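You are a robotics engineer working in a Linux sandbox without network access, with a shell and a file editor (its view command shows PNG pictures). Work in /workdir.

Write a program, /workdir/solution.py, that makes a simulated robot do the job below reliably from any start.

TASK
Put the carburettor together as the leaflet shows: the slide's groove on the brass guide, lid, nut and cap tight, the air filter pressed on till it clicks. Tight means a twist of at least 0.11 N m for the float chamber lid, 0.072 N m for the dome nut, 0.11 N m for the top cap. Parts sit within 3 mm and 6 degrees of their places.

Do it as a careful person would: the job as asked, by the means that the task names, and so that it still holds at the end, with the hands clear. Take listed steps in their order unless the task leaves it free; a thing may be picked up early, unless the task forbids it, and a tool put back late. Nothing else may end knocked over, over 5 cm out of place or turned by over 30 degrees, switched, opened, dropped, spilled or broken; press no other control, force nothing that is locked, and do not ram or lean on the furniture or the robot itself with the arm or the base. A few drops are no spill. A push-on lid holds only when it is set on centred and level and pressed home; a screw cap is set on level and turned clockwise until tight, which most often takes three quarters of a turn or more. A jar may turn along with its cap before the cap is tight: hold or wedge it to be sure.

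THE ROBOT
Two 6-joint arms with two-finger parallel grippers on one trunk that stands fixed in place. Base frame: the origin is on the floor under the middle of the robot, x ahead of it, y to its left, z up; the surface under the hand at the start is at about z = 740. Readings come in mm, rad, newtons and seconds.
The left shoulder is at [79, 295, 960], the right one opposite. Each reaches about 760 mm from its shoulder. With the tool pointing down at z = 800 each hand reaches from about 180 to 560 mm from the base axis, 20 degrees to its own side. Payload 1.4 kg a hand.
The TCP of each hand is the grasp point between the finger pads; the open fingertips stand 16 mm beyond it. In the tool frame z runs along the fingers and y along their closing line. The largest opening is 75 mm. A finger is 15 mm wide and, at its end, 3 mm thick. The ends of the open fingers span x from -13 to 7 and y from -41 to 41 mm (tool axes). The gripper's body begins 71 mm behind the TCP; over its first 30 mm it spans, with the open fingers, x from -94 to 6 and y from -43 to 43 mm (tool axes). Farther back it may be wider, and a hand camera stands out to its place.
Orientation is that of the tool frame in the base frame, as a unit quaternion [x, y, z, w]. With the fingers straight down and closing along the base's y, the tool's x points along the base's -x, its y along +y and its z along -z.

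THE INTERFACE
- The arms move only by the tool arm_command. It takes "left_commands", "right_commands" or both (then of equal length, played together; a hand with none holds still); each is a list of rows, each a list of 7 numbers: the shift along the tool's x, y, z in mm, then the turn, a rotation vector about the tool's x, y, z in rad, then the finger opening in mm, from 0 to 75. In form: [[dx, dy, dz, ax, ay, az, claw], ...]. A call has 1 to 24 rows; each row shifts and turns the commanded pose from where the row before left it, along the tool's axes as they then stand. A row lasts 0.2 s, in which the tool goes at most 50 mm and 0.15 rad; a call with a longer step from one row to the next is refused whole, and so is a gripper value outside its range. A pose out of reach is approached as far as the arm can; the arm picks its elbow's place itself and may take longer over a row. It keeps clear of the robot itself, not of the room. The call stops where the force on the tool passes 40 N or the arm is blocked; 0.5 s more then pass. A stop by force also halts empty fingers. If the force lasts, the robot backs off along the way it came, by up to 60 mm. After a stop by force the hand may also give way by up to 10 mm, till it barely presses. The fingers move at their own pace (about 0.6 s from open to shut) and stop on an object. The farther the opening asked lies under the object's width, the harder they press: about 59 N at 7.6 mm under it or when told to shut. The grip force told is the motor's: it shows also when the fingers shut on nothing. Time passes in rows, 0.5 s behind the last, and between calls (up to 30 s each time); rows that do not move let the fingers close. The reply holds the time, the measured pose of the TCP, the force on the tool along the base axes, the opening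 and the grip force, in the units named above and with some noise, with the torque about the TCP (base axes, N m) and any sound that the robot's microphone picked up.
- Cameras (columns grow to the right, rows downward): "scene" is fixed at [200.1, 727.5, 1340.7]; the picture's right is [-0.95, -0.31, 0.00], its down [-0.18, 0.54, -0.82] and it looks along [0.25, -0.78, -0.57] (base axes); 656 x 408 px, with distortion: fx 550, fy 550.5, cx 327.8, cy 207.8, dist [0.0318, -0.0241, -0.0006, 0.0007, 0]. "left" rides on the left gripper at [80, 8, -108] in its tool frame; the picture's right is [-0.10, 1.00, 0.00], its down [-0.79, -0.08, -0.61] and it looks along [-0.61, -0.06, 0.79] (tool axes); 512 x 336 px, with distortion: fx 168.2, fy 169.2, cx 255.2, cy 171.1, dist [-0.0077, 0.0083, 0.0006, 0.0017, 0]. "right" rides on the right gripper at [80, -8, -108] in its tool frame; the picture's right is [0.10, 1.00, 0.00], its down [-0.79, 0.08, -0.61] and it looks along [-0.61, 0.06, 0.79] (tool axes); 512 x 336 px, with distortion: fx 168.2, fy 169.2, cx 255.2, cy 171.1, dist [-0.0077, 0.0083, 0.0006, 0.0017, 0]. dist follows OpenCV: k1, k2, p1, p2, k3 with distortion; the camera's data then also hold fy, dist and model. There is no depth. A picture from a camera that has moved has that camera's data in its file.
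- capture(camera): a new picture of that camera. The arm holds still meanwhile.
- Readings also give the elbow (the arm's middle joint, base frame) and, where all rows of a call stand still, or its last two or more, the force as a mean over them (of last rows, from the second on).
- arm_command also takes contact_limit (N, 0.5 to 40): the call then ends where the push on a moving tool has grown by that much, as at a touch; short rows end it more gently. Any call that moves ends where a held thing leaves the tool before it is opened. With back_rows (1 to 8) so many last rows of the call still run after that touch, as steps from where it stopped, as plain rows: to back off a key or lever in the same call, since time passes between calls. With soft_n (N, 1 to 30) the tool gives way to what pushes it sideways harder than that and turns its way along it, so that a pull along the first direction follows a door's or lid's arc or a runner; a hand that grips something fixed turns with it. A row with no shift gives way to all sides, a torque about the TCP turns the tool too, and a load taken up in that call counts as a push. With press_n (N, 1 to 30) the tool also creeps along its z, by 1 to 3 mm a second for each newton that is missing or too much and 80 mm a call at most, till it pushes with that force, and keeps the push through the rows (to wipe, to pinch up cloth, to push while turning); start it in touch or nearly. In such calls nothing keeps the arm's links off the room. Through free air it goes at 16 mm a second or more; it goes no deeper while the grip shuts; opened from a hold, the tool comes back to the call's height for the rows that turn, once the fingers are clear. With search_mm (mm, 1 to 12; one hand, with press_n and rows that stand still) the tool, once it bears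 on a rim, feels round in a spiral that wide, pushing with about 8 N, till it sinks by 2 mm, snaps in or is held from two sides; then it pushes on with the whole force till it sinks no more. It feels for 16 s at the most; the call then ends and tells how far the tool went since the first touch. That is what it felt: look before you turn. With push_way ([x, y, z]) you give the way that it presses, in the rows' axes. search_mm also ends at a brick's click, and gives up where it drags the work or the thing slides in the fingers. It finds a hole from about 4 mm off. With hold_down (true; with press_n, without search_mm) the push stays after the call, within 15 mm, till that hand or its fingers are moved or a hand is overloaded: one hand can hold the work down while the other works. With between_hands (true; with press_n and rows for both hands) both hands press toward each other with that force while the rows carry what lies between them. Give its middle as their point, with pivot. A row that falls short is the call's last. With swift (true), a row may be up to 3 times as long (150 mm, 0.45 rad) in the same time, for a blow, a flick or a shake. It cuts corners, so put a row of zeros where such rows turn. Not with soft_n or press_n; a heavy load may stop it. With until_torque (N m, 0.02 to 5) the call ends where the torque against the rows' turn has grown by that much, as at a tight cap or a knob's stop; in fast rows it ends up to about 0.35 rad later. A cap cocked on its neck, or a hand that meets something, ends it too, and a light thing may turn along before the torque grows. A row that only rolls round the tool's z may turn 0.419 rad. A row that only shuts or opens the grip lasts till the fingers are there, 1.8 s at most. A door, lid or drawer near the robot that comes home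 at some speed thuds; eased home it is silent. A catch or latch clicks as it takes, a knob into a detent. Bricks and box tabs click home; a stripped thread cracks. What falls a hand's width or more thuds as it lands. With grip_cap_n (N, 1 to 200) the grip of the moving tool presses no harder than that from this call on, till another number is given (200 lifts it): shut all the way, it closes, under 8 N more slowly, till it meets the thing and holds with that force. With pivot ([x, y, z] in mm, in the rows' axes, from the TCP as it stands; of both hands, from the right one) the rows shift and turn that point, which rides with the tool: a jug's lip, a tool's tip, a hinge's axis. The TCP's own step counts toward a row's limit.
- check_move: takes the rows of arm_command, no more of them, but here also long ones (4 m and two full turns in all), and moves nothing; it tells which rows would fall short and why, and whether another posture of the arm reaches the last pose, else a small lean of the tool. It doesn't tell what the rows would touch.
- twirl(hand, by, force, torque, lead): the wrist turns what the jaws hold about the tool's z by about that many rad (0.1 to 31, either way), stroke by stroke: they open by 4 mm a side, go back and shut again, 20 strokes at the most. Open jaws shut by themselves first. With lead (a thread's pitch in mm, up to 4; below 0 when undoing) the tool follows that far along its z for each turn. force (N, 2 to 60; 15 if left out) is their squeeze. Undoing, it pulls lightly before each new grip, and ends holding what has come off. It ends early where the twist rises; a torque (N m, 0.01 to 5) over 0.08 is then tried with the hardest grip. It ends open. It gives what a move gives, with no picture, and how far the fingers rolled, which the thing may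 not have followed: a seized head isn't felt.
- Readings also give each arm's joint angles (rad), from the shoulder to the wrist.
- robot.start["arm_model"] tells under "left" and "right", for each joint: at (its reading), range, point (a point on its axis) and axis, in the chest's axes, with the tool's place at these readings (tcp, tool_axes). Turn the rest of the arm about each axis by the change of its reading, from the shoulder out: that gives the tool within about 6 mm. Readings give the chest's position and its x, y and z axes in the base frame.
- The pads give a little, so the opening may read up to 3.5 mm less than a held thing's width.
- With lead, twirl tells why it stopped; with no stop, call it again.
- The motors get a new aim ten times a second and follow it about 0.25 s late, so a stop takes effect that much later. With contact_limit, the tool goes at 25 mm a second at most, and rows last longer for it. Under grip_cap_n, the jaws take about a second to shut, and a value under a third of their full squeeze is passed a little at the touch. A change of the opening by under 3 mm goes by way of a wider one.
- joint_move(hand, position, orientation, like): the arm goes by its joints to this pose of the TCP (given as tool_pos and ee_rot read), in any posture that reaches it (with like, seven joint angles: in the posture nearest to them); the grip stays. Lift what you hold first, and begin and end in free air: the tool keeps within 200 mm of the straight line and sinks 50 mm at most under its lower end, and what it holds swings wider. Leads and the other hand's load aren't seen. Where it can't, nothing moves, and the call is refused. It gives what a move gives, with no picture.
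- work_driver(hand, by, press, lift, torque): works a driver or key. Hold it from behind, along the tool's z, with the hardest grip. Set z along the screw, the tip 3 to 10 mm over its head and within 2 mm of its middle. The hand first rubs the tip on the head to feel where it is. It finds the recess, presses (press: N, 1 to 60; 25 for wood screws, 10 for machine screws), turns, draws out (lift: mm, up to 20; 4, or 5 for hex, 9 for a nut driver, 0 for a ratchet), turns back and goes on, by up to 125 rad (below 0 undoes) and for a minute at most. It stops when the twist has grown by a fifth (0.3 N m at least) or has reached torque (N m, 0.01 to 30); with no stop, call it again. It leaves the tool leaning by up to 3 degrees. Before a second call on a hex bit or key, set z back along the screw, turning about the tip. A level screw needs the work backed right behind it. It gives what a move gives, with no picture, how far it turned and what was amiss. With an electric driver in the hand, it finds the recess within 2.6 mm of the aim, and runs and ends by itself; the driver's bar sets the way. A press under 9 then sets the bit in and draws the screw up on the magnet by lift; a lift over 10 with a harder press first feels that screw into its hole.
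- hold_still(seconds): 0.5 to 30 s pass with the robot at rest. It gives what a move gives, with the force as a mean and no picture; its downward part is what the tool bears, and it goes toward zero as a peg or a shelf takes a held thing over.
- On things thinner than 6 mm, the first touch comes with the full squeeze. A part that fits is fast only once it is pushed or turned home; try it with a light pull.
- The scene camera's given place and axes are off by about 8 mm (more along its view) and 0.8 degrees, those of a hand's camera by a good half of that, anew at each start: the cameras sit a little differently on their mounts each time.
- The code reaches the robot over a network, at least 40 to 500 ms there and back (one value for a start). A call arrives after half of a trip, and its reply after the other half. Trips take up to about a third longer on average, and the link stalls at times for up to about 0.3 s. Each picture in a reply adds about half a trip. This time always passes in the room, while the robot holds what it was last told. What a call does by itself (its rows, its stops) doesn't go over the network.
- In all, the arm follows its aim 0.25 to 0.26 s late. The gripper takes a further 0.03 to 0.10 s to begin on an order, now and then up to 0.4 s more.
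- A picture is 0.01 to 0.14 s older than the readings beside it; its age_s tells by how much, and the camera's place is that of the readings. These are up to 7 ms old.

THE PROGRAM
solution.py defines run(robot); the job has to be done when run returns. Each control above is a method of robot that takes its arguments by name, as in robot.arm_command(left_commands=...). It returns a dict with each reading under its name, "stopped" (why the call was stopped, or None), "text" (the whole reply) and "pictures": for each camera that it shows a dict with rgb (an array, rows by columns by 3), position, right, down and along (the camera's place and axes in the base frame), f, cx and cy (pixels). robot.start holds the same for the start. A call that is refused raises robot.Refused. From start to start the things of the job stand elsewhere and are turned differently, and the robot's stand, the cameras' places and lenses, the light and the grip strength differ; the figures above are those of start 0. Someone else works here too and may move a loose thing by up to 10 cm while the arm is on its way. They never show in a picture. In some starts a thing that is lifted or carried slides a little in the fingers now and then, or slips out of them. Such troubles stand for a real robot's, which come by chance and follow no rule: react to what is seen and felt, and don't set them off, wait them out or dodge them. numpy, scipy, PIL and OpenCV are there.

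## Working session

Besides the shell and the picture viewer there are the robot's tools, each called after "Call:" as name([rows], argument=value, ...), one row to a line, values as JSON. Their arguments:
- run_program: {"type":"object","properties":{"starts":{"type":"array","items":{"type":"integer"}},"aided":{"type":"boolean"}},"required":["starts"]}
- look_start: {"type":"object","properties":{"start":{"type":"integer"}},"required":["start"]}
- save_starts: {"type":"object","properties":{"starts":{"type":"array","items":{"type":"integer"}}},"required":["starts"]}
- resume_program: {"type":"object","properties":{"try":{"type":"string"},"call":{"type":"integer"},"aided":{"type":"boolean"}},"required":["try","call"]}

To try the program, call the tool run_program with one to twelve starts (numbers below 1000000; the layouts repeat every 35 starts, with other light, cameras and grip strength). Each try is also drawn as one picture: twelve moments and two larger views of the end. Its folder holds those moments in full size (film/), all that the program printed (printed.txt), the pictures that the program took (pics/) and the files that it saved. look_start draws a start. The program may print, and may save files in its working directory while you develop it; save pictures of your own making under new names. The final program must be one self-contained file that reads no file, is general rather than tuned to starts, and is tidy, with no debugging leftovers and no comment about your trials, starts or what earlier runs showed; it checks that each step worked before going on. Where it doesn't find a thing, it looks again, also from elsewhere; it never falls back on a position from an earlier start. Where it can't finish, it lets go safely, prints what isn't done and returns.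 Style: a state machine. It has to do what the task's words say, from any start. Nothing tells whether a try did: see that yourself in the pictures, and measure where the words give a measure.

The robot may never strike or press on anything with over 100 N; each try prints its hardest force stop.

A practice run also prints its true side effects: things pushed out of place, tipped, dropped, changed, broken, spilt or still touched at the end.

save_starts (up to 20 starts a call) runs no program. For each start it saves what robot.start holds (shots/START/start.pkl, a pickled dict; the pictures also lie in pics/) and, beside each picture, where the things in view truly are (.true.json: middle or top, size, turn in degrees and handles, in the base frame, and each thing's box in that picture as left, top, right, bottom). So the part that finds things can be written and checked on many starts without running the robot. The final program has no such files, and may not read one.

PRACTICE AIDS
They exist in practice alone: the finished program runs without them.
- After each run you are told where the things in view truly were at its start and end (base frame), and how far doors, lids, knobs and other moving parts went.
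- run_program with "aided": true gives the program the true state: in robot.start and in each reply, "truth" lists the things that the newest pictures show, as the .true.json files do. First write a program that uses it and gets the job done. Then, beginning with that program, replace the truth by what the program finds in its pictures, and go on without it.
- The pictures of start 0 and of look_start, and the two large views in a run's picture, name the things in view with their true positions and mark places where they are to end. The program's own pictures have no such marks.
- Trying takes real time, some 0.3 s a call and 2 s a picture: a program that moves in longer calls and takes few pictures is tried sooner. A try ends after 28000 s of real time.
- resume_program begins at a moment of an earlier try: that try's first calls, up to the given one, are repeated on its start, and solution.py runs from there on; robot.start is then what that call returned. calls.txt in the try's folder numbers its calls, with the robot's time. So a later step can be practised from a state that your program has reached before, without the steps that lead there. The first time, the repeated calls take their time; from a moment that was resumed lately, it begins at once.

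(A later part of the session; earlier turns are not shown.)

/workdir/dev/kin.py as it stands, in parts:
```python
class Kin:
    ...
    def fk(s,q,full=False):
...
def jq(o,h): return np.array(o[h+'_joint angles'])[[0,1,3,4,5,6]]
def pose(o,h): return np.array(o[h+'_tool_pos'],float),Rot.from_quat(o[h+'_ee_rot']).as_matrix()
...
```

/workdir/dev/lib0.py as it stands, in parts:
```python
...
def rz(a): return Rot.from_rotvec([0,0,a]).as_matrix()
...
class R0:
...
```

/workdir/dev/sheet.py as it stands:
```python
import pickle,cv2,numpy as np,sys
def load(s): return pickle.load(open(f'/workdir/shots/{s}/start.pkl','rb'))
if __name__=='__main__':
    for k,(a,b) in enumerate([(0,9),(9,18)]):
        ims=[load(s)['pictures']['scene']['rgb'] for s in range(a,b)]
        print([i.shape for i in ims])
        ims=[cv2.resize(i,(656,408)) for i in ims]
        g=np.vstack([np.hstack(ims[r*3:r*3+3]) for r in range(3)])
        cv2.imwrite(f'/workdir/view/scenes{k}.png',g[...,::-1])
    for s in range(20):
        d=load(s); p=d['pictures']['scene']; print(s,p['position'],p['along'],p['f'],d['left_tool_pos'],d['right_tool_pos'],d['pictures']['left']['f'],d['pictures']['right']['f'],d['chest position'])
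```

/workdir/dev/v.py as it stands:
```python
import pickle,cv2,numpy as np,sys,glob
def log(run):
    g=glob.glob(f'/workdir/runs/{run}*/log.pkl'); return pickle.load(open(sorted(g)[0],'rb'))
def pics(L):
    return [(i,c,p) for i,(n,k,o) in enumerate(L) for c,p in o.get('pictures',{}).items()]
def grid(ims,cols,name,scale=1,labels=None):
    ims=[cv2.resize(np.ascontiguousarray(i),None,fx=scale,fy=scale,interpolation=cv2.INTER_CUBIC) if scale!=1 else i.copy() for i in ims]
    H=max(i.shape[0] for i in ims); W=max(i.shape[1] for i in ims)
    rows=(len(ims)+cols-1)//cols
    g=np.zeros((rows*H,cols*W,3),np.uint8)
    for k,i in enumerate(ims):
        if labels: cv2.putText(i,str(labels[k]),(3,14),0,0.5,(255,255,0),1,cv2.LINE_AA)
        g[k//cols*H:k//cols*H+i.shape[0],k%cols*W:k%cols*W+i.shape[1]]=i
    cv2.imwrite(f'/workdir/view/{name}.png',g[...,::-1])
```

Call:
run_program(starts=[0], aided=true)

```text
start 0: the program ran to its end; ended at 291 s after 243 calls; force stops 0; side effects: none; picture: runs/005_start0/film.png
truly, at the start (base frame, mm): carburettor body middle [416.0, 129.0, 778.0], turned 180.0 degrees; brass float middle [384.0, -61.0, 758.0], turned 13.0 degrees; fuel union middle [295.0, 170.0, 745.0], turned 158.0 degrees; throttle slide middle [287.0, -36.0, 757.0], turned 119.0 degrees; slide spring middle [496.0, -111.0, 755.0], turned -169.0 degrees; float chamber lid middle [266.0, 62.0, 757.0], turned 159.0 degrees; dome nut middle [509.0, 177.0, 748.0], turned 75.0 degrees; top cap middle [523.0, -29.0, 754.0], turned -26.0 degrees; air filter middle [431.0, 10.0, 754.0], turned -180.0 degrees; sprocket middle [525.0, 390.0, 761.0], turned -70.0 degrees; wheel hub middle [525.0, 555.0, 768.0], turned -90.0 degrees
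truly, at the end (base frame, mm): carburettor body middle [416.0, 129.0, 778.0], turned 180.0 degrees; brass float middle [384.0, -61.0, 758.0], turned 13.0 degrees; fuel union middle [295.0, 170.0, 745.0], turned 158.0 degrees; throttle slide middle [287.0, -36.0, 757.0], turned 119.0 degrees; slide spring middle [496.0, -111.0, 755.0], turned -169.0 degrees; float chamber lid middle [266.0, 62.0, 757.0], turned 159.0 degrees; dome nut middle [509.0, 177.0, 748.0], turned 75.0 degrees; top cap middle [523.0, -29.0, 754.0], turned -26.0 degrees; air filter middle [431.0, 10.0, 754.0], turned -180.0 degrees; carburettor leaflet middle [753.0, 73.0, 873.0], turned -86.0 degrees; sprocket middle [525.0, 390.0, 761.0], turned -70.0 degrees
1 right t 3.8 p [ 309.  -332.5  997.7] err [ 9.  -2.5 -2.3] [-1.49 -0.92 -1.03] F [6.7, 0.9, 2.7] T [-0.15, -0.16, -0.1] op 74.9 0.2 None
2 left t 6.7 p [393.9  67.9 906.2] err [-6.1  7.9  6.2] [ 0.48  0.73 -0.28] F [-10.0, 6.7, -2.3] T [0.11, 0.1, -0.06] op 74.9 0.2 None
3 left t 8.5 p [397.1  63.3 849.5] err [-2.9  3.3 -0.5] [ 0.12  2.18 -0.31] F [7.8, -3.2, 0.5] T [-0.02, 0.17, -0.07] op 74.9 0.0 None
unreachable [488.6289408492653, -51.93946192668855, 899.7241584822458] [ 0.65  1.27  0.13  1.4   1.32 -0.59] 8.764429213259291
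unreachable [373.9457533200453, -23.932927945238625, 878.7754524986965] [0.73 1.09 0.6  1.59 1.6  1.07] 1.3652118743510657e-06
unreachable [508.7676084863084, 50.41083343418306, 901.8296633981219] [0.48 1.25 0.15 1.55 1.49 0.04] 14.016415752177977
unreachable [495.3860305450196, -5.791337179842145, 854.3416029376463] [ 0.61  1.12  0.61  1.21  1.47 -0.37] 5.529381086682179
unreachable [507.63631392725995, -29.56389545730054, 909.8583721550581] [ 0.68  1.29  0.12  1.67  1.53 -0.9 ] 50.85548001953396
unreachable [493.8875780022918, 62.56956133047487, 870.8221798221743] [0.43 1.17 0.47 1.59 1.62 1.29] 11.845519090022322
unreachable [415.1556400268824, -38.65544634089473, 918.6457019845029] [0.67 1.05 0.63 1.61 1.41 0.42] 42.95172450369347
```

```bash
cd /workdir; cat > dev/common.py <<'E'
import sys; sys.path.insert(0,'/workdir/dev')
from v import *
exec(open('/workdir/dev/lib0.py').read()); exec(open('/workdir/dev/kin.py').read())
E
python3 - <<'E'
exec(open('dev/common.py').read())
np.set_printoptions(precision=0)
L=log('005'); K=Kin(L[0][2],'left')
M=[o for n,k,o in L[4:] if n=='arm_command']
q0=L[3][2]['qc']
for j in range(6):
    seg=M[j*21:(j+1)*21]
    print('joint',j)
    print(' cmd',np.array([o['qc'][j]-q0[j] for o in seg])*1000)
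    print(' err',np.array([jq(o,'left')[j]-o['qc'][j] for o in seg])*1000)
    print(' others at end',(jq(seg[-1],'left')-seg[-1]['qc'])*1000, 'F',np.array([o['left_ft_force'] for o in seg])[[3,11]].ravel())
prev=M[125]
for o in M[126:150]:
    print(np.sign(o['qc']-prev['qc']),(jq(o,'left')-o['qc'])*1000, np.round(o['qc']*100)); prev=o
E
```

```text
joint 0
 cmd [ 10.  20.  30.  40.  30.  20.  10.   0. -10. -20. -30. -40. -30. -20. -10.   0.  10.  20.  30.  40.   0.]
 err [ -8. -10.  -9.  -9.  -0.   6.   9.   9.   8.   9.   9.   8.  -0.  -6.  -9.  -9.  -8. -10.  -9.  -9.  10.]
 others at end [ 10.  13.  -5.  11. -18.  -8.] F [ 6. -3.  1.  6. -5. -0.]
joint 1
 cmd [ 12.  25.  37.  50.  37.  25.  12.   0. -12. -25. -37. -50. -37. -25. -12.   0.  12.  25.  37.  50.   0.]
 err [  2. -10. -22. -34. -20.  -7.   3.  16.  27.  40.  39.  37.  24.  12.  -1. -12. -25. -23. -22. -20.  28.]
 others at end [  5.  28.  -0.   4. -16.  -6.] F [ 1. -2.  4.  4. -3. -2.]
joint 2
 cmd [ 12.  25.  38.  50.  38.  25.  12.   0. -12. -25. -38. -50. -38. -25. -12.   0.  12.  25.  38.  50.   0.]
 err [ -8. -18. -10.  -8.   2.  14.  17.  14.  17.  15.  16.  13.   2.  -8. -14.  -9. -11.  -4. -15.  -8.  19.]
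 others at end [  5.  25.  19.   4. -16.  -6.] F [ 9. -6. -1. -0.  1. -4.]
joint 3
 cmd [ 20.  40.  60.  80.  60.  40.  20.   0. -20. -40. -60. -80. -60. -40. -20.   0.  20.  40.  60.  80.   0.]
 err [-15. -26. -25. -22.  -2.  16.  12.  26.  22.  21.  16.  26.   1. -19. -24. -28. -22. -28. -25. -21.  28.]
 others at end [  3.  22.  12.  28. -14.  -4.] F [ 2. -1. -3.  0.  0. -2.]
joint 4
 cmd [ 20.  40.  60.  80.  60.  40.  20.   0. -20. -40. -60. -80. -60. -40. -20.   0.  20.  40.  60.  80.   0.]
 err [-20. -21. -24. -26.  -4.  12.  27.  28.  25.  24.  23.  27.   4. -13. -20. -25. -25. -26. -25. -24.  28.]
 others at end [ 5. 18. 11.  9. 28. -4.] F [ 2. -1. -2.  2. -2. -2.]
joint 5
 cmd [  25.   50.   75.  100.   75.   50.   25.    0.  -25.  -50.  -75. -100.  -75.  -50.  -25.    0.   25.   50.   75.  100.    0.]
 err [-14. -13. -13. -14.  15.  21.  19.  20.  21.  21.  20.  19.  -8. -12. -14. -15. -15. -16. -15. -15.  27.]
 others at end [ 3. 16.  9.  7. 15. 27.] F [ 4. -1. -2.  1. -2. -1.]
[ 1.  1. -1.  1. -1. -1.] [  3. -41.  48. -35.  23.  19.] [  60.   94.   97.  117.  117. -111.]
[-1. -1.  1.  1.  1.  1.] [  20.   69.  -49.  -28. -142. -363.] [ 53.  67. 130. 119. 199. 126.]
[0. 0. 0. 0. 0. 0.] [ 10.  33.  -9. -18. -23. -13.] [ 53.  67. 130. 119. 199. 126.]
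[ 1. -1.  1. -1. -1. -1.] [-21.  42. -45.  64.  96. 250.] [ 68.  54. 166.  76. 135. -72.]
[0. 0. 0. 0. 0. 0.] [ -7.  32. -12.  17.  23.  20.] [ 68.  54. 166.  76. 135. -72.]
[-1.  1. -1.  1.  1.  1.] [  23.  -65.  140. -120. -111. -392.] [ 63.  72. 106. 128. 186. 143.]
[0. 0. 0. 0. 0. 0.] [ 14. -32.  34. -24. -20. -13.] [ 63.  72. 106. 128. 186. 143.]
[-1.  1. -1. -1. -1. -1.] [ 12. -38.  41.   9.  23.  19.] [ 59.  93.  95. 117. 173.  73.]
[-1. -1.  1. -1. -1. -1.] [ 12.  30. -15.  22.  22.  17.] [ 43.  38. 162.  93. 154. -37.]
[ 1.  1. -1.  1. -1.  1.] [ -5. -36.  44. -33.  23. -16.] [ 54.  89.  98. 126. 152. 113.]
[ 1. -1.  1. -1. -1. -1.] [ -10.  304. -374.  229.   35.  502.] [ 57.  -8. 223.  55. 146. -50.]
[0. 0. 0. 0. 0. 0.] [-3. 16. -9. 18. 25. 18.] [ 57.  -8. 223.  55. 146. -50.]
[ 1.  1. -1.  1.  1.  1.] [ -33. -237.  292. -161.  -28. -212.] [ 70.  94.  97. 120. 153.  47.]
[0. 0. 0. 0. 0. 0.] [ -7. -35.  37. -29. -19. -10.] [ 70.  94.  97. 120. 153.  47.]
[-1. -1.  1. -1. -1. -1.] [  52.  115. -137.   54.   58.  251.] [  41.   30.  189.   93.  129. -107.]
[0. 0. 0. 0. 0. 0.] [10. 24. -8. 17. 18. 17.] [  41.   30.  189.   93.  129. -107.]
[-1.  1. -1. -1.  1.  1.] [ 11. -25.  31.  15. -19. -17.] [ 31.  38. 175.  82. 135. -32.]
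[ 1.  1. -1.  1.  1.  1.] [ -7. -30.  32. -25. -18. -16.] [ 34.  52. 152. 110. 143. 104.]
[-1.  1.  1. -1.  1. -1.] [ 12. -34.   2.  15. -19.  19.] [ 31.  54. 171.  43. 184.  73.]
[ 1. -1.  1.  1. -1.  1.] [ -3.  13.  -2. -27.  24.  -9.] [ 42.  22. 184. 104. 173.  83.]
[-1.  1. -1.  1. -1. -1.] [ 11. -39.  48.  -3.  22.  20.] [ 27.  79. 118. 107. 143.  -6.]
[ 1. -1.  1. -1. -1. -1.] [-23.  48. -47.  35.  19.  57.] [ 65.   3. 215.  66. 138. -97.]
[0. 0. 0. 0. 0. 0.] [-3. 16. -6. 16. 19. 19.] [ 65.   3. 215.  66. 138. -97.]
[-1.  1. -1.  1. -1. -1.] [  8. -27.  28. -21.  22.  12.] [  50.   58.  133.   90.  128. -100.]
```

```bash
cd /workdir; cat >> dev/common.py <<'E'
class Cam:
    def __init__(s,p):
        s.rgb=p['rgb']; s.p=np.array(p['position'],float); s.R=Rot.from_matrix(np.array([p['right'],p['down'],p['along']]).T).as_matrix()
        s.f=np.array([p['f'],p['fy']]); s.c=np.array([p['cx'],p['cy']]); s.d=np.array(p['dist'])
    def proj(s,X):
        Y=(X-s.p)@s.R; z=np.maximum(Y[...,2],1e-3); x=Y[...,0]/z; y=Y[...,1]/z; r=np.minimum(x*x+y*y,5); k1,k2,p1,p2,_=s.d
        g=1+r*(k1+k2*r)
        return np.stack([x*g+2*p1*x*y+p2*(r+2*x*x),y*g+p1*(r+2*y*y)+2*p2*x*y],-1)*s.f+s.c
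    def rays(s,uv):
        Km=np.array([[s.f[0],0,s.c[0]],[0,s.f[1],s.c[1]],[0,0,1]])
        n=cv2.undistortPoints(np.array(uv,float).reshape(-1,1,2),Km,s.d).reshape(-1,2)
        return np.c_[n,np.ones(len(n))]@s.R.T
    def plane(s,uv,z=740):
        d=s.rays(uv); return s.p+d*((z-s.p[2])/d[:,2])[:,None]
E
python3 - <<'E'
exec(open('dev/common.py').read())
L=log('005'); P=[(i,Cam(p)) for i,c,p in pics(L) if c=='left']
xs,ys=np.meshgrid(np.arange(650,150,-1.),np.arange(300,-250,-1.),indexing='ij'); X=np.stack([xs,ys,0*xs+740],-1)
ims=[]
for i,c in [P[1],P[27],P[31]]:
    uv=c.proj(X).astype(np.float32); o=cv2.remap(c.rgb,uv[...,0],uv[...,1],cv2.INTER_LINEAR); ims.append(o)
for k in range(3):
    g=np.log(ims[k].astype(np.float32).sum(2)+10); h=cv2.GaussianBlur(g,(0,0),1)-cv2.GaussianBlur(g,(0,0),5)
    ims.append(np.repeat(np.clip(128+h*2500,0,255).astype(np.uint8)[...,None],3,2))
grid(ims,3,'a')
E
```

```text
(no output)
```

View /workdir/view/a.png

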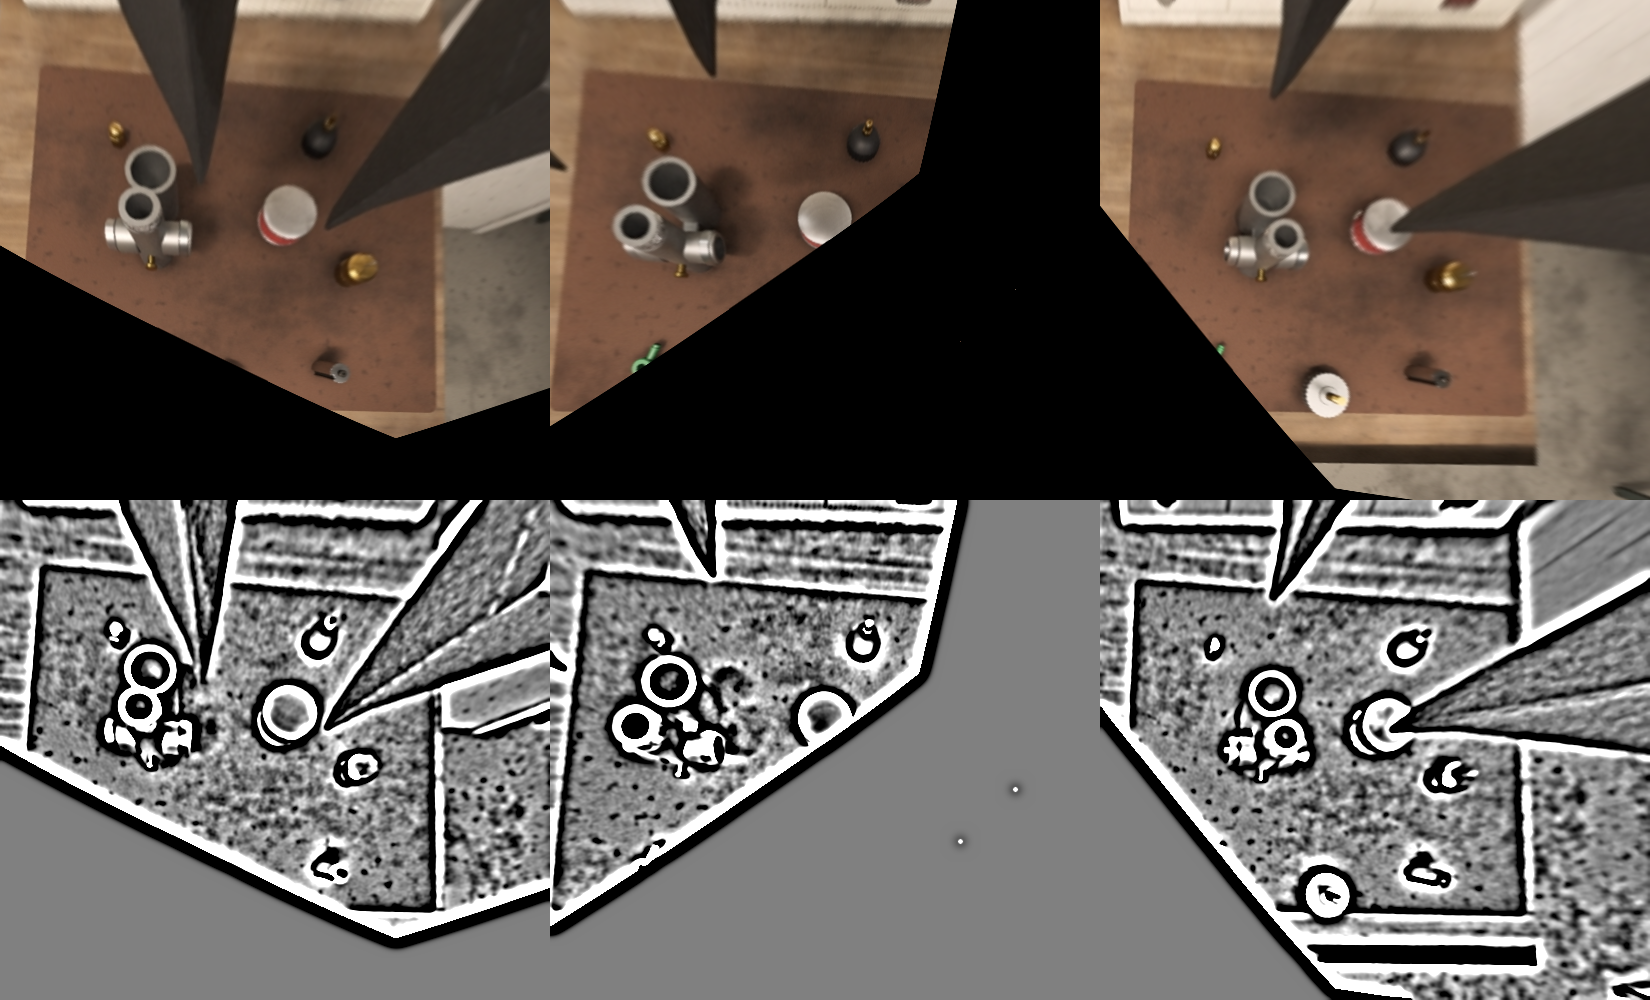

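```bash
cd /workdir; python3 - <<'E'
exec(open('dev/common.py').read())
from sheet import load
import json
ims=[];lab=[]
for s in range(35):
    d=load(s); T={}
    for f in glob.glob(f'/workdir/shots/{s}/pics/*.true.json'):
        for t in json.load(open(f))['things']: T[t['name']]=t
    C=np.array([t['centre'] for n,t in T.items() if n not in('sprocket','wheel hub','carburettor leaflet')]); m=C.mean(0)
    out=[]
    for h in('left','right'):
        c=Cam(d['pictures'][h]); g=np.stack(np.meshgrid(np.arange(-80,80,4.),np.arange(-100,100,4.)),-1).reshape(-1,2)+m[:2]
        uv=c.proj(np.c_[g,740+0*g[:,0]]).round().astype(int); ok=(uv>=0).all(1)&(uv[:,0]<512)&(uv[:,1]<336); px=c.rgb[uv[ok,1],uv[ok,0]].astype(float)+1
        a=np.log(px[:,0]/px[:,1]); px=px[a>np.percentile(a,70)-.08]; mat=np.median(px,0)
        gr=c.rgb[280:330,220:290].reshape(-1,3).mean(0)
        out.append(f"mat {mat} {np.log(mat[0]/mat[1]):.2f} {np.log(mat[1]/mat[2]):.2f} grip {gr.round()} {np.log(gr[0]/gr[1]):.2f} {np.log(gr[1]/gr[2]):.2f}")
    print(s,*out)
    if s in(1,5,6,9,13,16,17,19,20,23,27,31): ims.append(d['pictures']['left' if s not in(13,16,17) else 'right']['rgb']); lab.append(s)
grid(ims,3,'a',1,lab)
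E
```

```text
0 mat [82. 57. 44.] 0.36 0.26 grip [57. 52. 47.] 0.09 0.09 mat [91. 67. 54.] 0.31 0.22 grip [63. 61. 58.] 0.04 0.06
1 mat [78. 59. 48.] 0.28 0.21 grip [41. 40. 38.] 0.02 0.05 mat [84. 68. 57.] 0.21 0.18 grip [51. 54. 53.] -0.05 0.01
2 mat [102.  74.  59.] 0.32 0.23 grip [56. 54. 50.] 0.05 0.06 mat [110.5  80.   63. ] 0.32 0.24 grip [59. 56. 52.] 0.06 0.07
3 mat [76. 59. 48.] 0.25 0.21 grip [52. 51. 49.] 0.02 0.03 mat [82. 62. 52.] 0.28 0.18 grip [53. 51. 50.] 0.04 0.02
4 mat [87. 68. 57.] 0.25 0.18 grip [49. 50. 50.] -0.01 0.01 mat [71. 55. 45.] 0.26 0.20 grip [47. 47. 46.] 0.00 0.03
5 mat [76. 59. 50.] 0.25 0.17 grip [57. 57. 56.] 0.00 0.01 mat [68. 51. 43.] 0.29 0.17 grip [51. 49. 48.] 0.04 0.03
6 mat [92. 70. 57.] 0.27 0.21 grip [64. 64. 62.] -0.00 0.03 mat [82. 67. 56.] 0.20 0.18 grip [66. 70. 69.] -0.05 0.01
7 mat [61. 49. 40.] 0.22 0.20 grip [44. 44. 44.] -0.02 0.01 mat [82. 67. 57.] 0.20 0.16 grip [59. 62. 62.] -0.04 -0.01
8 mat [92. 68. 56.] 0.30 0.19 grip [66. 63. 61.] 0.05 0.02 mat [87. 66. 55.] 0.28 0.18 grip [65. 65. 65.] 0.00 -0.01
9 mat [78. 55. 44.] 0.35 0.22 grip [46. 43. 40.] 0.08 0.07 mat [73. 53. 43.] 0.32 0.21 grip [62. 59. 55.] 0.06 0.06
10 mat [73. 55. 47.] 0.28 0.16 grip [50. 49. 51.] 0.01 -0.03 mat [93. 71. 61.] 0.27 0.15 grip [69. 67. 69.] 0.02 -0.03
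11 mat [73. 55. 45.] 0.28 0.20 grip [47. 45. 43.] 0.04 0.05 mat [86. 67. 57.] 0.25 0.16 grip [66. 65. 65.] 0.00 0.01
12 mat [93. 71. 59.] 0.27 0.19 grip [60. 60. 59.] 0.01 0.02 mat [95. 78. 67.] 0.20 0.15 grip [61. 65. 66.] -0.07 -0.01
13 mat [89. 68. 56.] 0.27 0.19 grip [58. 57. 55.] 0.02 0.03 mat [90. 69. 57.] 0.27 0.19 grip [48. 47. 47.] 0.01 0.01
14 mat [70. 58. 52.] 0.19 0.11 grip [52. 56. 60.] -0.07 -0.06 mat [83. 65. 57.] 0.24 0.13 grip [67. 69. 73.] -0.02 -0.06
15 mat [78. 57. 47.] 0.31 0.19 grip [54. 50. 49.] 0.06 0.02 mat [88. 67. 56.] 0.27 0.18 grip [59. 58. 57.] 0.01 0.02
16 mat [98. 74. 60.] 0.28 0.21 grip [68. 67. 64.] 0.02 0.05 mat [83. 67. 55.] 0.21 0.20 grip [59. 61. 60.] -0.05 0.03
17 mat [76. 57. 47.] 0.29 0.19 grip [48. 47. 46.] 0.02 0.02 mat [80. 60. 49.] 0.29 0.20 grip [55. 53. 51.] 0.04 0.04
18 mat [86. 65. 52.] 0.28 0.22 grip [48. 48. 45.] 0.02 0.06 mat [87. 67. 55.] 0.26 0.20 grip [52. 51. 49.] 0.01 0.03
19 mat [55. 41. 32.] 0.29 0.25 grip [28. 27. 25.] 0.03 0.06 mat [71. 53. 42.] 0.29 0.23 grip [41. 40. 37.] 0.04 0.07
20 mat [90. 75. 65.] 0.18 0.14 grip [31. 35. 36.] -0.11 -0.05 mat [122.  91.  75.] 0.29 0.19 grip [61. 59. 57.] 0.04 0.03
21 mat [87. 67. 56.] 0.26 0.18 grip [49. 49. 47.] 0.01 0.02 mat [78. 59. 48.] 0.28 0.21 grip [46. 46. 44.] 0.01 0.04
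22 mat [71. 54. 45.] 0.27 0.18 grip [45. 43. 43.] 0.03 0.01 mat [85. 66. 55.] 0.25 0.18 grip [63. 63. 62.] -0.00 0.02
23 mat [97. 76. 63.] 0.24 0.19 grip [66. 66. 64.] -0.00 0.02 mat [83. 64. 52.] 0.26 0.21 grip [54. 54. 52.] 0.00 0.02
24 mat [79. 62. 51.] 0.24 0.20 grip [43. 44. 42.] -0.01 0.03 mat [80. 62. 52.] 0.25 0.18 grip [53. 53. 51.] 0.00 0.03
25 mat [86. 62. 49.] 0.33 0.24 grip [61. 56. 53.] 0.07 0.06 mat [86. 63. 51.] 0.31 0.21 grip [74. 71. 68.] 0.05 0.04
26 mat [77. 61. 52.] 0.23 0.16 grip [43. 44. 45.] -0.02 -0.01 mat [90. 69. 56.] 0.27 0.21 grip [56. 55. 54.] 0.01 0.02
27 mat [85. 63. 52.] 0.30 0.19 grip [52. 50. 48.] 0.05 0.04 mat [72.5 53.  42. ] 0.31 0.23 grip [47. 45. 42.] 0.06 0.06
28 mat [109.  78.  63.] 0.33 0.21 grip [52. 48. 47.] 0.06 0.03 mat [105.  79.  66.] 0.28 0.18 grip [59. 59. 58.] 0.01 0.00
29 mat [76. 57. 47.] 0.29 0.19 grip [52. 50. 49.] 0.04 0.03 mat [78. 61. 51.] 0.25 0.18 grip [53. 54. 53.] -0.02 0.01
30 mat [93. 70. 57.] 0.28 0.21 grip [53. 52. 50.] 0.02 0.03 mat [81. 62. 50.] 0.27 0.22 grip [46. 46. 44.] 0.02 0.03
31 mat [64. 49. 40.] 0.27 0.20 grip [43. 42. 42.] 0.02 0.02 mat [88. 68. 57.] 0.26 0.18 grip [69. 69. 69.] 0.00 0.00
32 mat [71. 51. 41.] 0.33 0.22 grip [44. 41. 39.] 0.07 0.06 mat [93. 68. 54.] 0.31 0.23 grip [39. 37. 35.] 0.05 0.06
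33 mat [61. 49. 44.] 0.22 0.11 grip [38. 39. 41.] -0.03 -0.03 mat [67. 52. 45.] 0.25 0.14 grip [49. 47. 48.] 0.04 -0.02
34 mat [92. 67. 54.] 0.32 0.22 grip [48. 46. 43.] 0.05 0.05 mat [85. 62. 50.] 0.32 0.22 grip [47. 45. 42.] 0.05 0.05
```

View /workdir/view/a.png

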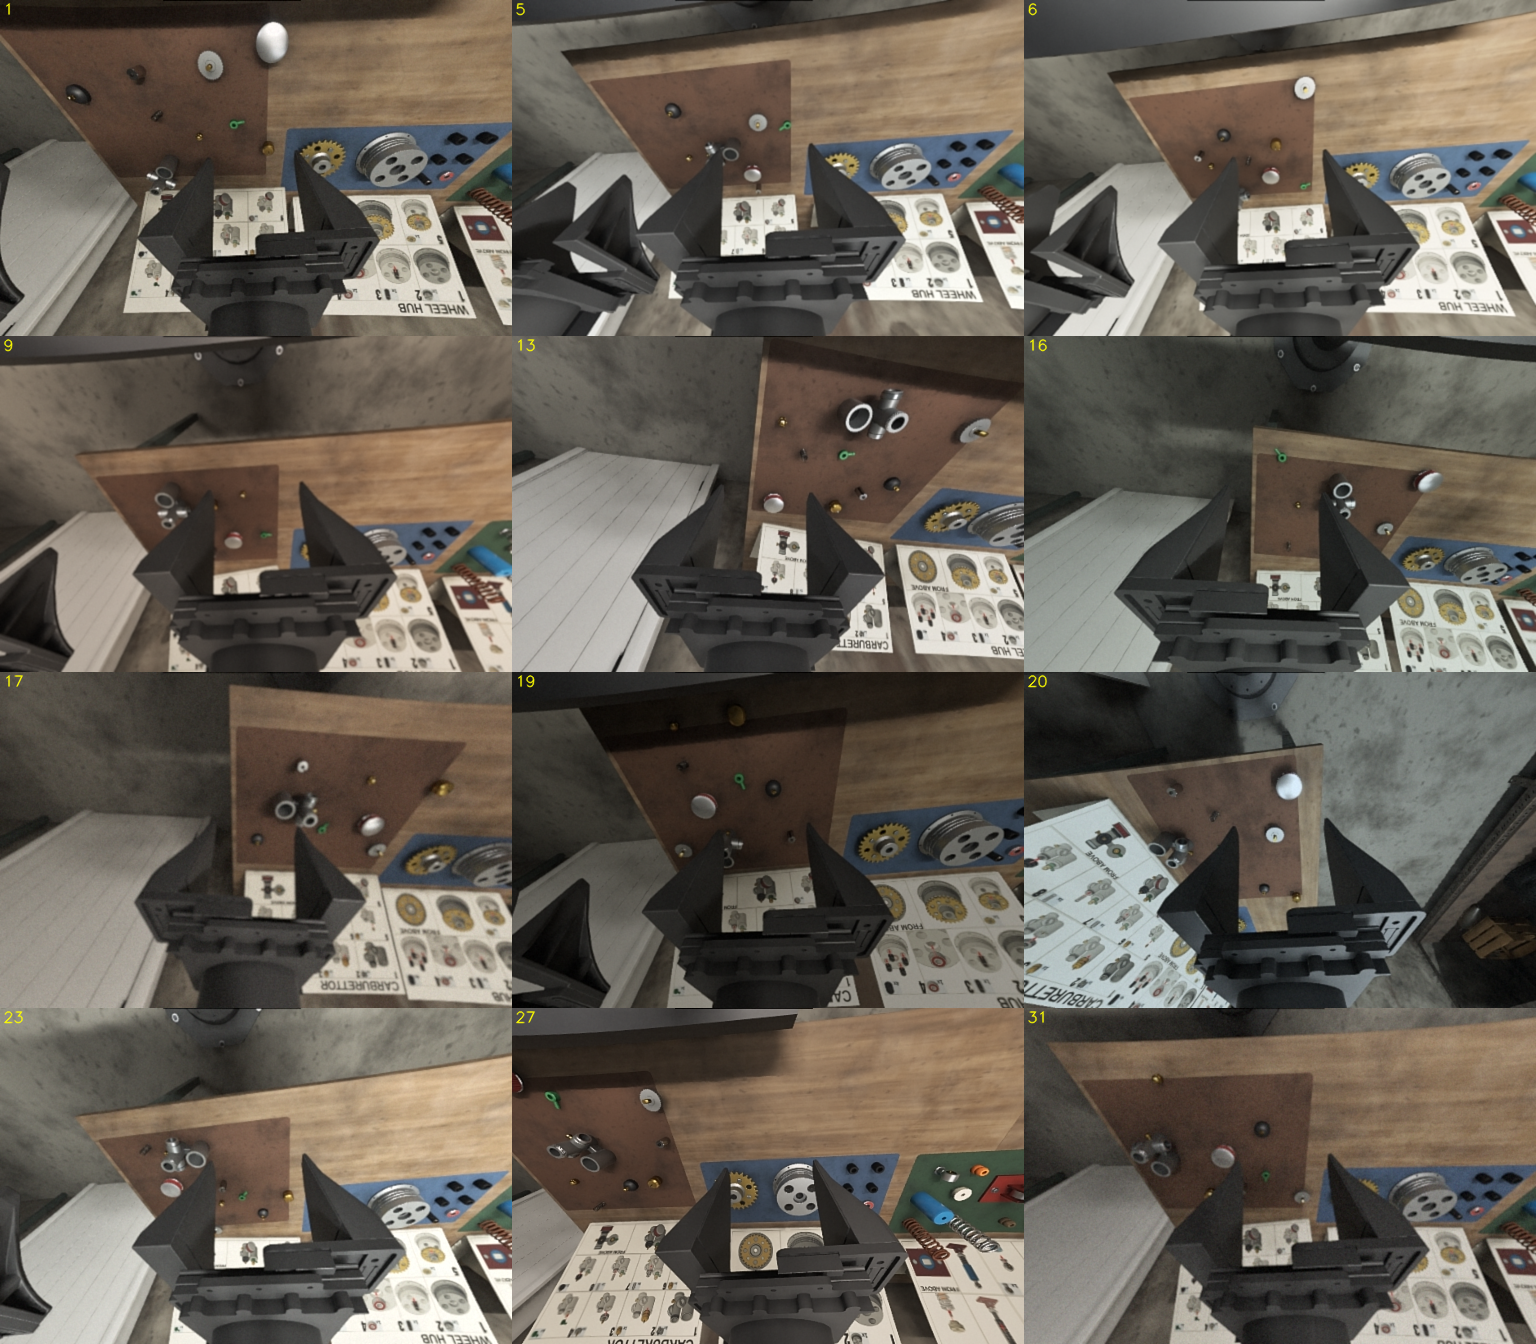

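```bash
cd /workdir; cat > dev/slam0.py <<'E'
from scipy.optimize import least_squares
import scipy.sparse as sp, scipy.sparse.linalg
X0,Y0,NX,NY=120,-340,640,680
gx,gy=np.meshgrid(np.arange(NX)+X0,np.arange(NY)+Y0,indexing='ij'); GRID=np.stack([gx,gy,0*gx+740],-1).astype(np.float32)
def blur(a,s): return cv2.GaussianBlur(a,(0,0),s)
def prep(c):
    im=c.rgb.astype(np.float32)+2; wb=im[285:330,225:285].reshape(-1,3).mean(0); im=im/(wb/wb.mean())
    l=np.log(blur(im,1.0)); a=l[...,0]-l[...,1]; b=l[...,1]-l[...,2]
    m=(a>0.14)&(a<0.36)&(b>0.1)&(b<0.33)
    m=cv2.morphologyEx(m.astype(np.uint8),cv2.MORPH_OPEN,np.ones((5,5),np.uint8))
    m=cv2.morphologyEx(m,cv2.MORPH_CLOSE,np.ones((3,3),np.uint8))
    c.mask=cv2.erode(m,np.ones((7,7),np.uint8),borderValue=0).astype(np.float32); c.g=np.log(im@np.float32([.4,.45,.15]))
def ortho(c):
    uv=c.proj(GRID).astype(np.float32); Y=(GRID-c.p)@c.R
    m=cv2.remap(c.mask,uv[...,0],uv[...,1],cv2.INTER_NEAREST); g=cv2.remap(c.g,uv[...,0],uv[...,1],cv2.INTER_LINEAR)
    z=np.maximum(Y[...,2],1); gsd=np.sqrt(z**3/(c.p[2]-740))/c.f[0]
    m*=(z>20)&(gsd<2.6)&(Y[...,0]**2+Y[...,1]**2<4*z*z)
    h=blur(g*m,1.)/(blur(m,1.)+1e-4)-blur(g*m,4)/(blur(m,4)+1e-4)
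    return (np.tanh(h/0.03)*m).astype(np.float32),(m/gsd**2).astype(np.float32)
def match(c,M,MW,S,step=16,P=16):
    h,w=ortho(c); ok=cv2.blur(((w>0)&(MW>0)).astype(np.float32),(2*P+1,2*P+1)); out=[]
    for i in range(48,NX-48,step):
        for j in range(48,NY-48,step):
            if ok[i,j]<0.6: continue
            r=cv2.matchTemplate(h[i-P-S:i+P+S+1,j-P-S:j+P+S+1],M[i-P:i+P+1,j-P:j+P+1],cv2.TM_CCORR_NORMED)
            a,b=np.unravel_index(r.argmax(),r.shape)
            if r[a,b]<0.45 or not(0<a<2*S and 0<b<2*S): continue
            n=r[a-1:a+2,b-1:b+2].astype(float); g=np.array([n[2,1]-n[0,1],n[1,2]-n[1,0]])/2
            xy=(n[2,2]+n[0,0]-n[0,2]-n[2,0])/4; H=-np.array([[n[2,1]+n[0,1]-2*n[1,1],xy],[xy,n[1,2]+n[1,0]-2*n[1,1]]])
            if np.linalg.eigvalsh(H)[0]<0.02: continue
            d=np.linalg.solve(H,g); out.append([i,j,i+a-S+d[0],j+b-S+d[1],r[a,b]])
    out=np.array(out).reshape(-1,5)
    return out[:,:2]+[X0,Y0],c.proj(np.c_[out[:,2:4]+[X0,Y0],740+0*out[:,0]]),out[:,4]
def rays_cam(c,uv): return c.rays(uv)@c.R
def fitpose(c,xy,uv,scales=(8,3,1,.5)):
    d=rays_cam(c,uv); p0,R0=c.p.copy(),c.R.copy()
    def res(x):
        D=d@(Rot.from_rotvec(x[3:]/200).as_matrix()@R0).T; p=p0+x[:3]
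        return (p[:2]+D[:,:2]*((740-p[2])/D[:,2])[:,None]-xy)
    x=np.zeros(6)
    for s in scales:
        for _ in range(3):
            r=res(x); w=1/(1+(r**2).sum(1)/s**2); J=np.stack([(res(x+e*1e-3)-r)/1e-3 for e in np.eye(6)],-1)
            A=(J*w[:,None,None]).reshape(-1,6); x-=np.linalg.solve(A.T@A+np.eye(6)*(s/15)**2,A.T@(r*w[:,None]).ravel()+x*(s/15)**2)
    c.p=p0+x[:3]; c.R=Rot.from_rotvec(x[3:]/200).as_matrix()@R0
    return np.linalg.norm(res(x),axis=1)
def mosaic(C):
    S=np.zeros((NX,NY),np.float32); W=S.copy()
    for c in C:
        h,w=ortho(c); S+=h*w; W+=w
    return S/(W+1e-6),W
def ba(C,obs,prior):
    ids={}; I=[];Lm=[];D=[]
    for k,(c,(xy,uv)) in enumerate(zip(C,obs)):
        for p,d in zip(xy,rays_cam(c,uv)): I.append(k); Lm.append(ids.setdefault(tuple(p),len(ids))); D.append(d)
    I=np.array(I);Lm=np.array(Lm);D=np.array(D); P=np.array(list(ids),float); n=len(C)
    for it in range(8):
        R=np.array([c.R for c in C]); p=np.array([c.p for c in C]); d=np.einsum('nij,nj->ni',R[I],D); t=(740-p[I,2])/d[:,2]; v=d*t[:,None]
        r=p[I,:2]+v[:,:2]-P[Lm]; w=1/(1+(r**2).sum(1)/.4**2)**.5/.3
        A=np.zeros((len(I),2,3)); A[:,0,0]=A[:,1,1]=1; A[:,:,2]=-d[:,:2]/d[:,2:]
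        B=np.cross(v[:,None,:],A)/200; J=np.concatenate([A,B],2)*w[:,None,None]
        rows=np.arange(2*len(I)).reshape(-1,2)
        Jc=sp.coo_matrix((J.ravel(),(np.repeat(rows.ravel(),6),np.repeat(I[:,None]*6+np.arange(6),2,0).ravel())),(2*len(I),6*n))
        Jl=sp.coo_matrix((-np.repeat(w,2),(rows.ravel(),(Lm[:,None]*2+np.arange(2)).ravel())),(2*len(I),2*len(P)))
        Jf=sp.hstack([Jc,Jl]).tocsr(); e=np.concatenate([np.r_[c.p-q[0],200*Rot.from_matrix(c.R@q[1].T).as_rotvec()] for c,q in zip(C,prior)]+[np.zeros(2*len(P))])
        pw=np.r_[np.full(6*n,1/8**2),np.full(2*len(P),1e-6)]
        dx=-sp.linalg.spsolve((Jf.T@Jf+sp.diags(pw)).tocsc(),Jf.T@(r*w[:,None]).ravel()+pw*e)
        for k,c in enumerate(C): c.p=c.p+dx[6*k:6*k+3]; c.R=Rot.from_rotvec(dx[6*k+3:6*k+6]/200).as_matrix()@c.R
        P+=dx[6*n:].reshape(-1,2)
    return np.median(np.linalg.norm(r,axis=1))
def solve(C,rounds=3,verbose=True):
    prior=[(c.p.copy(),c.R.copy()) for c in C]
    for c in C: prep(c)
    done=[C[0]]; h,w=ortho(C[0]); S=h*w; W=w.copy(); good=[0]
    for k,c in list(enumerate(C))[1:]:
        M=S/(W+1e-6)
        for s in (30,8,4):
            xy,uv,q=match(c,M,W,s)
            if len(xy)>5: e=fitpose(c,xy,uv,(15,8,3,1,.5) if s>8 else (2,1,.5))
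        n=(e<.7).sum() if len(xy)>5 else 0
        if n>12 and n>.5*len(xy): h,w=ortho(c); S+=h*w; W+=w; good.append(k)
        elif verbose: print('bad',k,n,len(xy))
    G=[C[k] for k in good]
    for it in range(rounds):
        M,W=mosaic(G); obs=[match(c,M,W,4)[:2] for c in G]; e=ba(G,obs,[prior[k] for k in good])
        if verbose: print('ba',e,np.median([len(o[0]) for o in obs]))
    return good,mosaic(G)
E
cat > dev/t1.py <<'E'
exec(open('/workdir/dev/common.py').read()); exec(open('/workdir/dev/slam0.py').read())
L=log('005'); P=[(i,Cam(p)) for i,c,p in pics(L) if c=='left'][1:]
t=time.time(); good,(M,W)=solve([c for i,c in P]); print(time.time()-t)
pickle.dump([(P[k][0],P[k][1].p,P[k][1].R) for k in good],open('/workdir/dev/poses005.pkl','wb'))
cv2.imwrite('/workdir/view/a.png',np.clip(128+M[::-1,::-1]*200,0,255).astype(np.uint8))
for k in good:
    i,c=P[k]; r=Cam(L[i][2]['pictures']['left']); print(i,c.p-r.p,np.degrees(Rot.from_matrix(c.R@r.R.T).as_rotvec()))
E
python3 dev/t1.py
```

```text
bad 25 45 91
bad 28 74 177
bad 30 99 228
bad 31 90 252
bad 34 60 127
bad 35 82 199
bad 38 128 259
bad 39 60 199
bad 40 56 119
bad 46 106 225
bad 47 65 177
bad 50 112 257
bad 51 89 198
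bad 52 67 177
bad 55 86 199
bad 58 93 205
bad 59 97 214
bad 60 50 119
bad 61 95 192
bad 63 75 158
bad 64 82 226
ba 0.1508373669025429 255.5
ba 0.15590382055981447 206.0
ba 0.15361724904019955 220.0
40.47623372077942
4 [  1.95  -0.05 -26.47] [-2.5  -2.55  0.36]
9 [  2.3    1.19 -26.54] [-2.57 -2.5   0.38]
14 [  0.93  -0.66 -26.08] [-2.56 -2.53 -0.  ]
19 [  0.59  -1.92 -25.76] [-2.49 -2.65  0.01]
24 [  1.88  -0.08 -26.17] [-2.52 -2.59  0.36]
34 [  0.93  -0.49 -25.65] [-2.68 -2.67  0.02]
39 [  0.86  -0.9  -25.57] [-2.56 -2.54  0.04]
44 [  0.79  -0.86 -26.51] [-2.57 -2.46 -0.05]
49 [  0.88  -0.65 -26.29] [-2.68 -2.56  0.03]
59 [  2.08  -0.92 -25.22] [-2.49 -2.59  0.12]
64 [  1.33  -0.52 -25.34] [-2.48 -2.54  0.09]
69 [ -0.33  -0.35 -25.7 ] [-2.53 -2.54 -0.01]
74 [  1.01  -0.61 -25.21] [-2.51 -2.56  0.06]
84 [  2.72  -0.9  -27.24] [-2.59 -2.8   0.29]
89 [  1.5   -0.45 -25.83] [-2.4  -2.54  0.11]
94 [  0.11   0.19 -24.08] [-2.49 -2.44 -0.  ]
99 [  0.9   -0.71 -25.06] [-2.57 -2.56  0.04]
109 [  1.    -1.67 -25.78] [-2.6 -2.6  0.1]
114 [  1.47  -0.93 -25.9 ] [-2.22 -2.86  0.15]
119 [  2.12   0.4  -26.03] [-2.15 -2.75  0.15]
124 [  1.56  -0.39 -25.73] [-2.55 -2.53  0.14]
134 [  2.19   0.91 -25.63] [-2.27 -2.79  0.18]
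139 [  1.47  -0.58 -25.93] [-2.31 -2.83  0.35]
144 [  0.98  -1.84 -26.06] [-2.31 -2.81  0.3 ]
149 [  1.82  -0.62 -25.7 ] [-2.28 -2.8   0.12]
159 [ -0.95   3.3  -21.75] [-2.83 -3.32 -0.02]
162 [ -3.32  -4.63 -21.2 ] [-2.45 -2.27  0.45]
167 [ -3.85   6.7  -25.57] [-2.56 -2.94  0.1 ]
174 [ 10.99 -14.35 -24.33] [-2.84 -2.57  0.01]
177 [  0.73   9.62 -27.9 ] [-2.63 -2.25  0.37]
184 [  3.77   4.45 -28.84] [-1.97 -3.13  0.31]
186 [ -4.55  -5.02 -13.85] [-2.91 -3.45 -0.82]
195 [-15.16 -10.39 -25.68] [-2.62 -2.54 -0.21]
197 [  2.6    2.53 -37.17] [-2.74 -2.76  0.5 ]
199 [ -6.45  -7.55 -21.03] [-2.41 -2.62 -0.3 ]
201 [ -9.57   3.28 -25.76] [-3.08 -2.72 -0.23]
203 [  7.84  -3.44 -21.06] [-1.88 -3.32 -0.06]
209 [ -5.03   1.15 -20.26] [-2.84 -3.33 -0.22]
211 [-10.55  10.96 -25.4 ] [-2.95 -2.89  0.23]
219 [  7.19   9.6  -29.38] [-2.31 -2.54  0.52]
221 [ -7.55   4.07 -27.8 ] [-3.1  -2.9  -0.44]
225 [ -7.41   0.33 -32.24] [-2.37 -2.68  0.02]
228 [ 14.06   6.06 -20.87] [-2.67 -2.33  0.13]
238 [ -5.81  -3.26 -30.22] [-3.27 -2.07  0.28]
```

View /workdir/view/a.png

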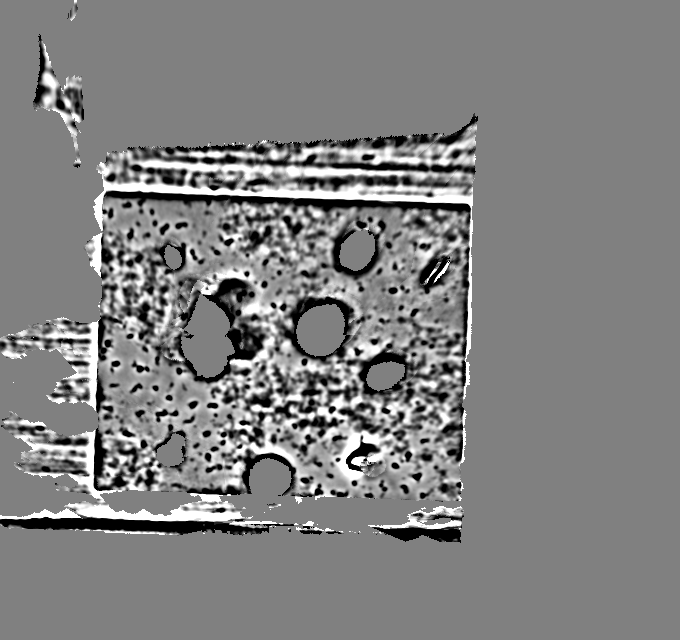

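```bash
cd /workdir; python3 - <<'E'
s=open('dev/slam0.py').read()
a=s.index("        R=np.array([c.R for c in C]); p="); b=s.index("        Jf=sp.hstack")
s=s[:a]+'''        R=np.array([c.R for c in C]); p=np.array([c.p for c in C]); d=np.einsum('nij,nj->ni',R[I],D); d/=np.linalg.norm(d,axis=1)[:,None]
        v=np.c_[P[Lm],np.full(len(I),740)]-p[I]; n_=np.linalg.norm(v,axis=1); e1=np.cross(d,[0,1.,0.3]); e1/=np.linalg.norm(e1,axis=1)[:,None]; E=np.stack([e1,np.cross(d,e1)],1)
        A=E*(200/n_)[:,None,None]; r=np.einsum('nij,nj->ni',A,v); w=1/(1+(r**2).sum(1)/(.3*max(1,4-it))**2)**.5/.25
        A=A-r[:,:,None]*(v/n_[:,None]**2)[:,None,:]
        J=np.concatenate([-A,-np.cross(v[:,None,:],A)/200],2)*w[:,None,None]
        rows=np.arange(2*len(I)).reshape(-1,2)
        Jc=sp.coo_matrix((J.ravel(),(np.repeat(rows.ravel(),6),np.repeat(I[:,None]*6+np.arange(6),2,0).ravel())),(2*len(I),6*n))
        Jl=sp.coo_matrix(((A[:,:,:2]*w[:,None,None]).ravel(),(np.repeat(rows.ravel(),2),np.repeat(Lm[:,None]*2+np.arange(2),2,0).ravel())),(2*len(I),2*len(P)))
'''+s[b:]
s=s.replace("n=(e<.7).sum()","n=(e<1.5).sum()").replace("n>.5*len(xy)","n>.35*len(xy)")
open('dev/slam0.py','w').write(s)
E
python3 dev/t1.py | head -8
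cat > dev/t2.py <<'E'
exec(open('/workdir/dev/common.py').read())
from scipy.optimize import least_squares
L=log('005'); K=Kin(L[0][2],'left'); D=pickle.load(open('/workdir/dev/poses005.pkl','rb'))
rows=[]
for i,p,R in D:
    o=L[i-1][2]; c=Cam(L[i][2]['pictures']['left']); pt,Rt=pose(o,'left'); rows.append((i,jq(o,'left'),o['qc'],c,p,R))
c=Cam(L[0][2]['pictures']['left']); pt,Rt=K.p,K.R; mp=Rt.T@(c.p-pt); mR=Rt.T@c.R; print(mp)
def model(x,q,qc,c,mode):
    pt,Rt,J,P,A=K.fk(q,True)
    dq=x[:6]/1000
    if mode>=1:
        hand=pt+Rt@[-44,0,-130]; ms=[(P[1]+P[2])/2,(P[2]+P[3])/2,P[4],hand]
        tg=[sum(m*np.cross(b-P[j],[0,0,-9.81e-3])@A[j] for m,b,first in zip([1.2,1.0,0.7,0.9],ms,[1,2,3,5]) if j<=first) for j in range(6)]
        dq=dq+np.array(tg)*x[16:22]/1000
    if mode>=2: dq=dq+np.tanh((qc-q)/0.008)*x[22:28]/1000
    p,R=K.fk(q+dq); dR=R@Rt.T; cp=p+dR@(c.p-pt)+R@x[6:9]; cR=Rot.from_rotvec(R@x[9:12]/1000).as_matrix()@dR@c.R
    G=rz(x[14]/1000); cp=[400,50,740]+(1+x[15]/1000)*(G@(cp-[400,50,740]))+[x[12],x[13],0]
    return cp,G@cR
for mode in range(3):
    def res(x,raw=False):
        r=[]
        for i,q,qc,c,p,R in rows:
            cp,cR=model(x,q,qc,c,mode); r.append(np.r_[p-cp,200*Rot.from_matrix(R@cR.T).as_rotvec()])
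        return np.array(r) if raw else np.r_[np.ravel(r),x*.01]
    s=least_squares(res,np.zeros(28),loss='soft_l1'); r=res(s.x,True); print(mode,'rms',r.std(0),'\n dq',s.x[:6],'mount',s.x[6:12],'gauge',s.x[12:16],'sag',s.x[16:22],'back',s.x[22:])
E
python3 dev/t2.py
```

```text
ba 0.12564804557491335 239.0
ba 0.11931093024970311 255.0
ba 0.11908298876064602 255.0
53.56440544128418
4 [ 0.39  0.59 -2.11] [-2.52 -2.57  0.44]
9 [-0.11  0.48 -2.46] [-2.57 -2.47  0.46]
14 [-1.15 -0.7  -2.1 ] [-2.6  -2.53  0.07]
19 [-0.57 -0.81 -1.85] [-2.53 -2.66  0.08]
[  79.82    8.12 -107.05]
0 rms [0.72 0.82 0.91 0.66 0.48 0.72] 
 dq [ 11.17  12.67 -12.87 -65.97  -9.4   11.3 ] mount [ -0.12  -2.03  -9.41  -2.94   1.6  -18.35] gauge [ -7.08  11.8  -13.33 -10.33] sag [0. 0. 0. 0. 0. 0.] back [0. 0. 0. 0. 0. 0.]
1 rms [0.7  0.79 0.83 0.65 0.45 0.71] 
 dq [ 11.31  -4.22  33.2  -65.98  -9.32  14.6 ] mount [  0.27  -1.81  -8.72  -2.58   0.63 -15.51] gauge [ -6.14  11.53 -13.64 -13.06] sag [-0.    1.17 -8.06  7.98 10.59  1.19] back [0. 0. 0. 0. 0. 0.]
2 rms [0.52 0.5  0.77 0.54 0.26 0.46] 
 dq [ 11.69  -3.64  16.72 -63.65  -9.84  22.54] mount [ 0.04 -0.69 -8.06 -3.24 -1.6  -9.08] gauge [ -6.01  11.59 -14.06 -10.87] sag [-0.    1.16 -5.22  6.26  8.25  1.25] back [-3.31 -0.77 -0.56 -1.09 -2.86 -1.19]
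```

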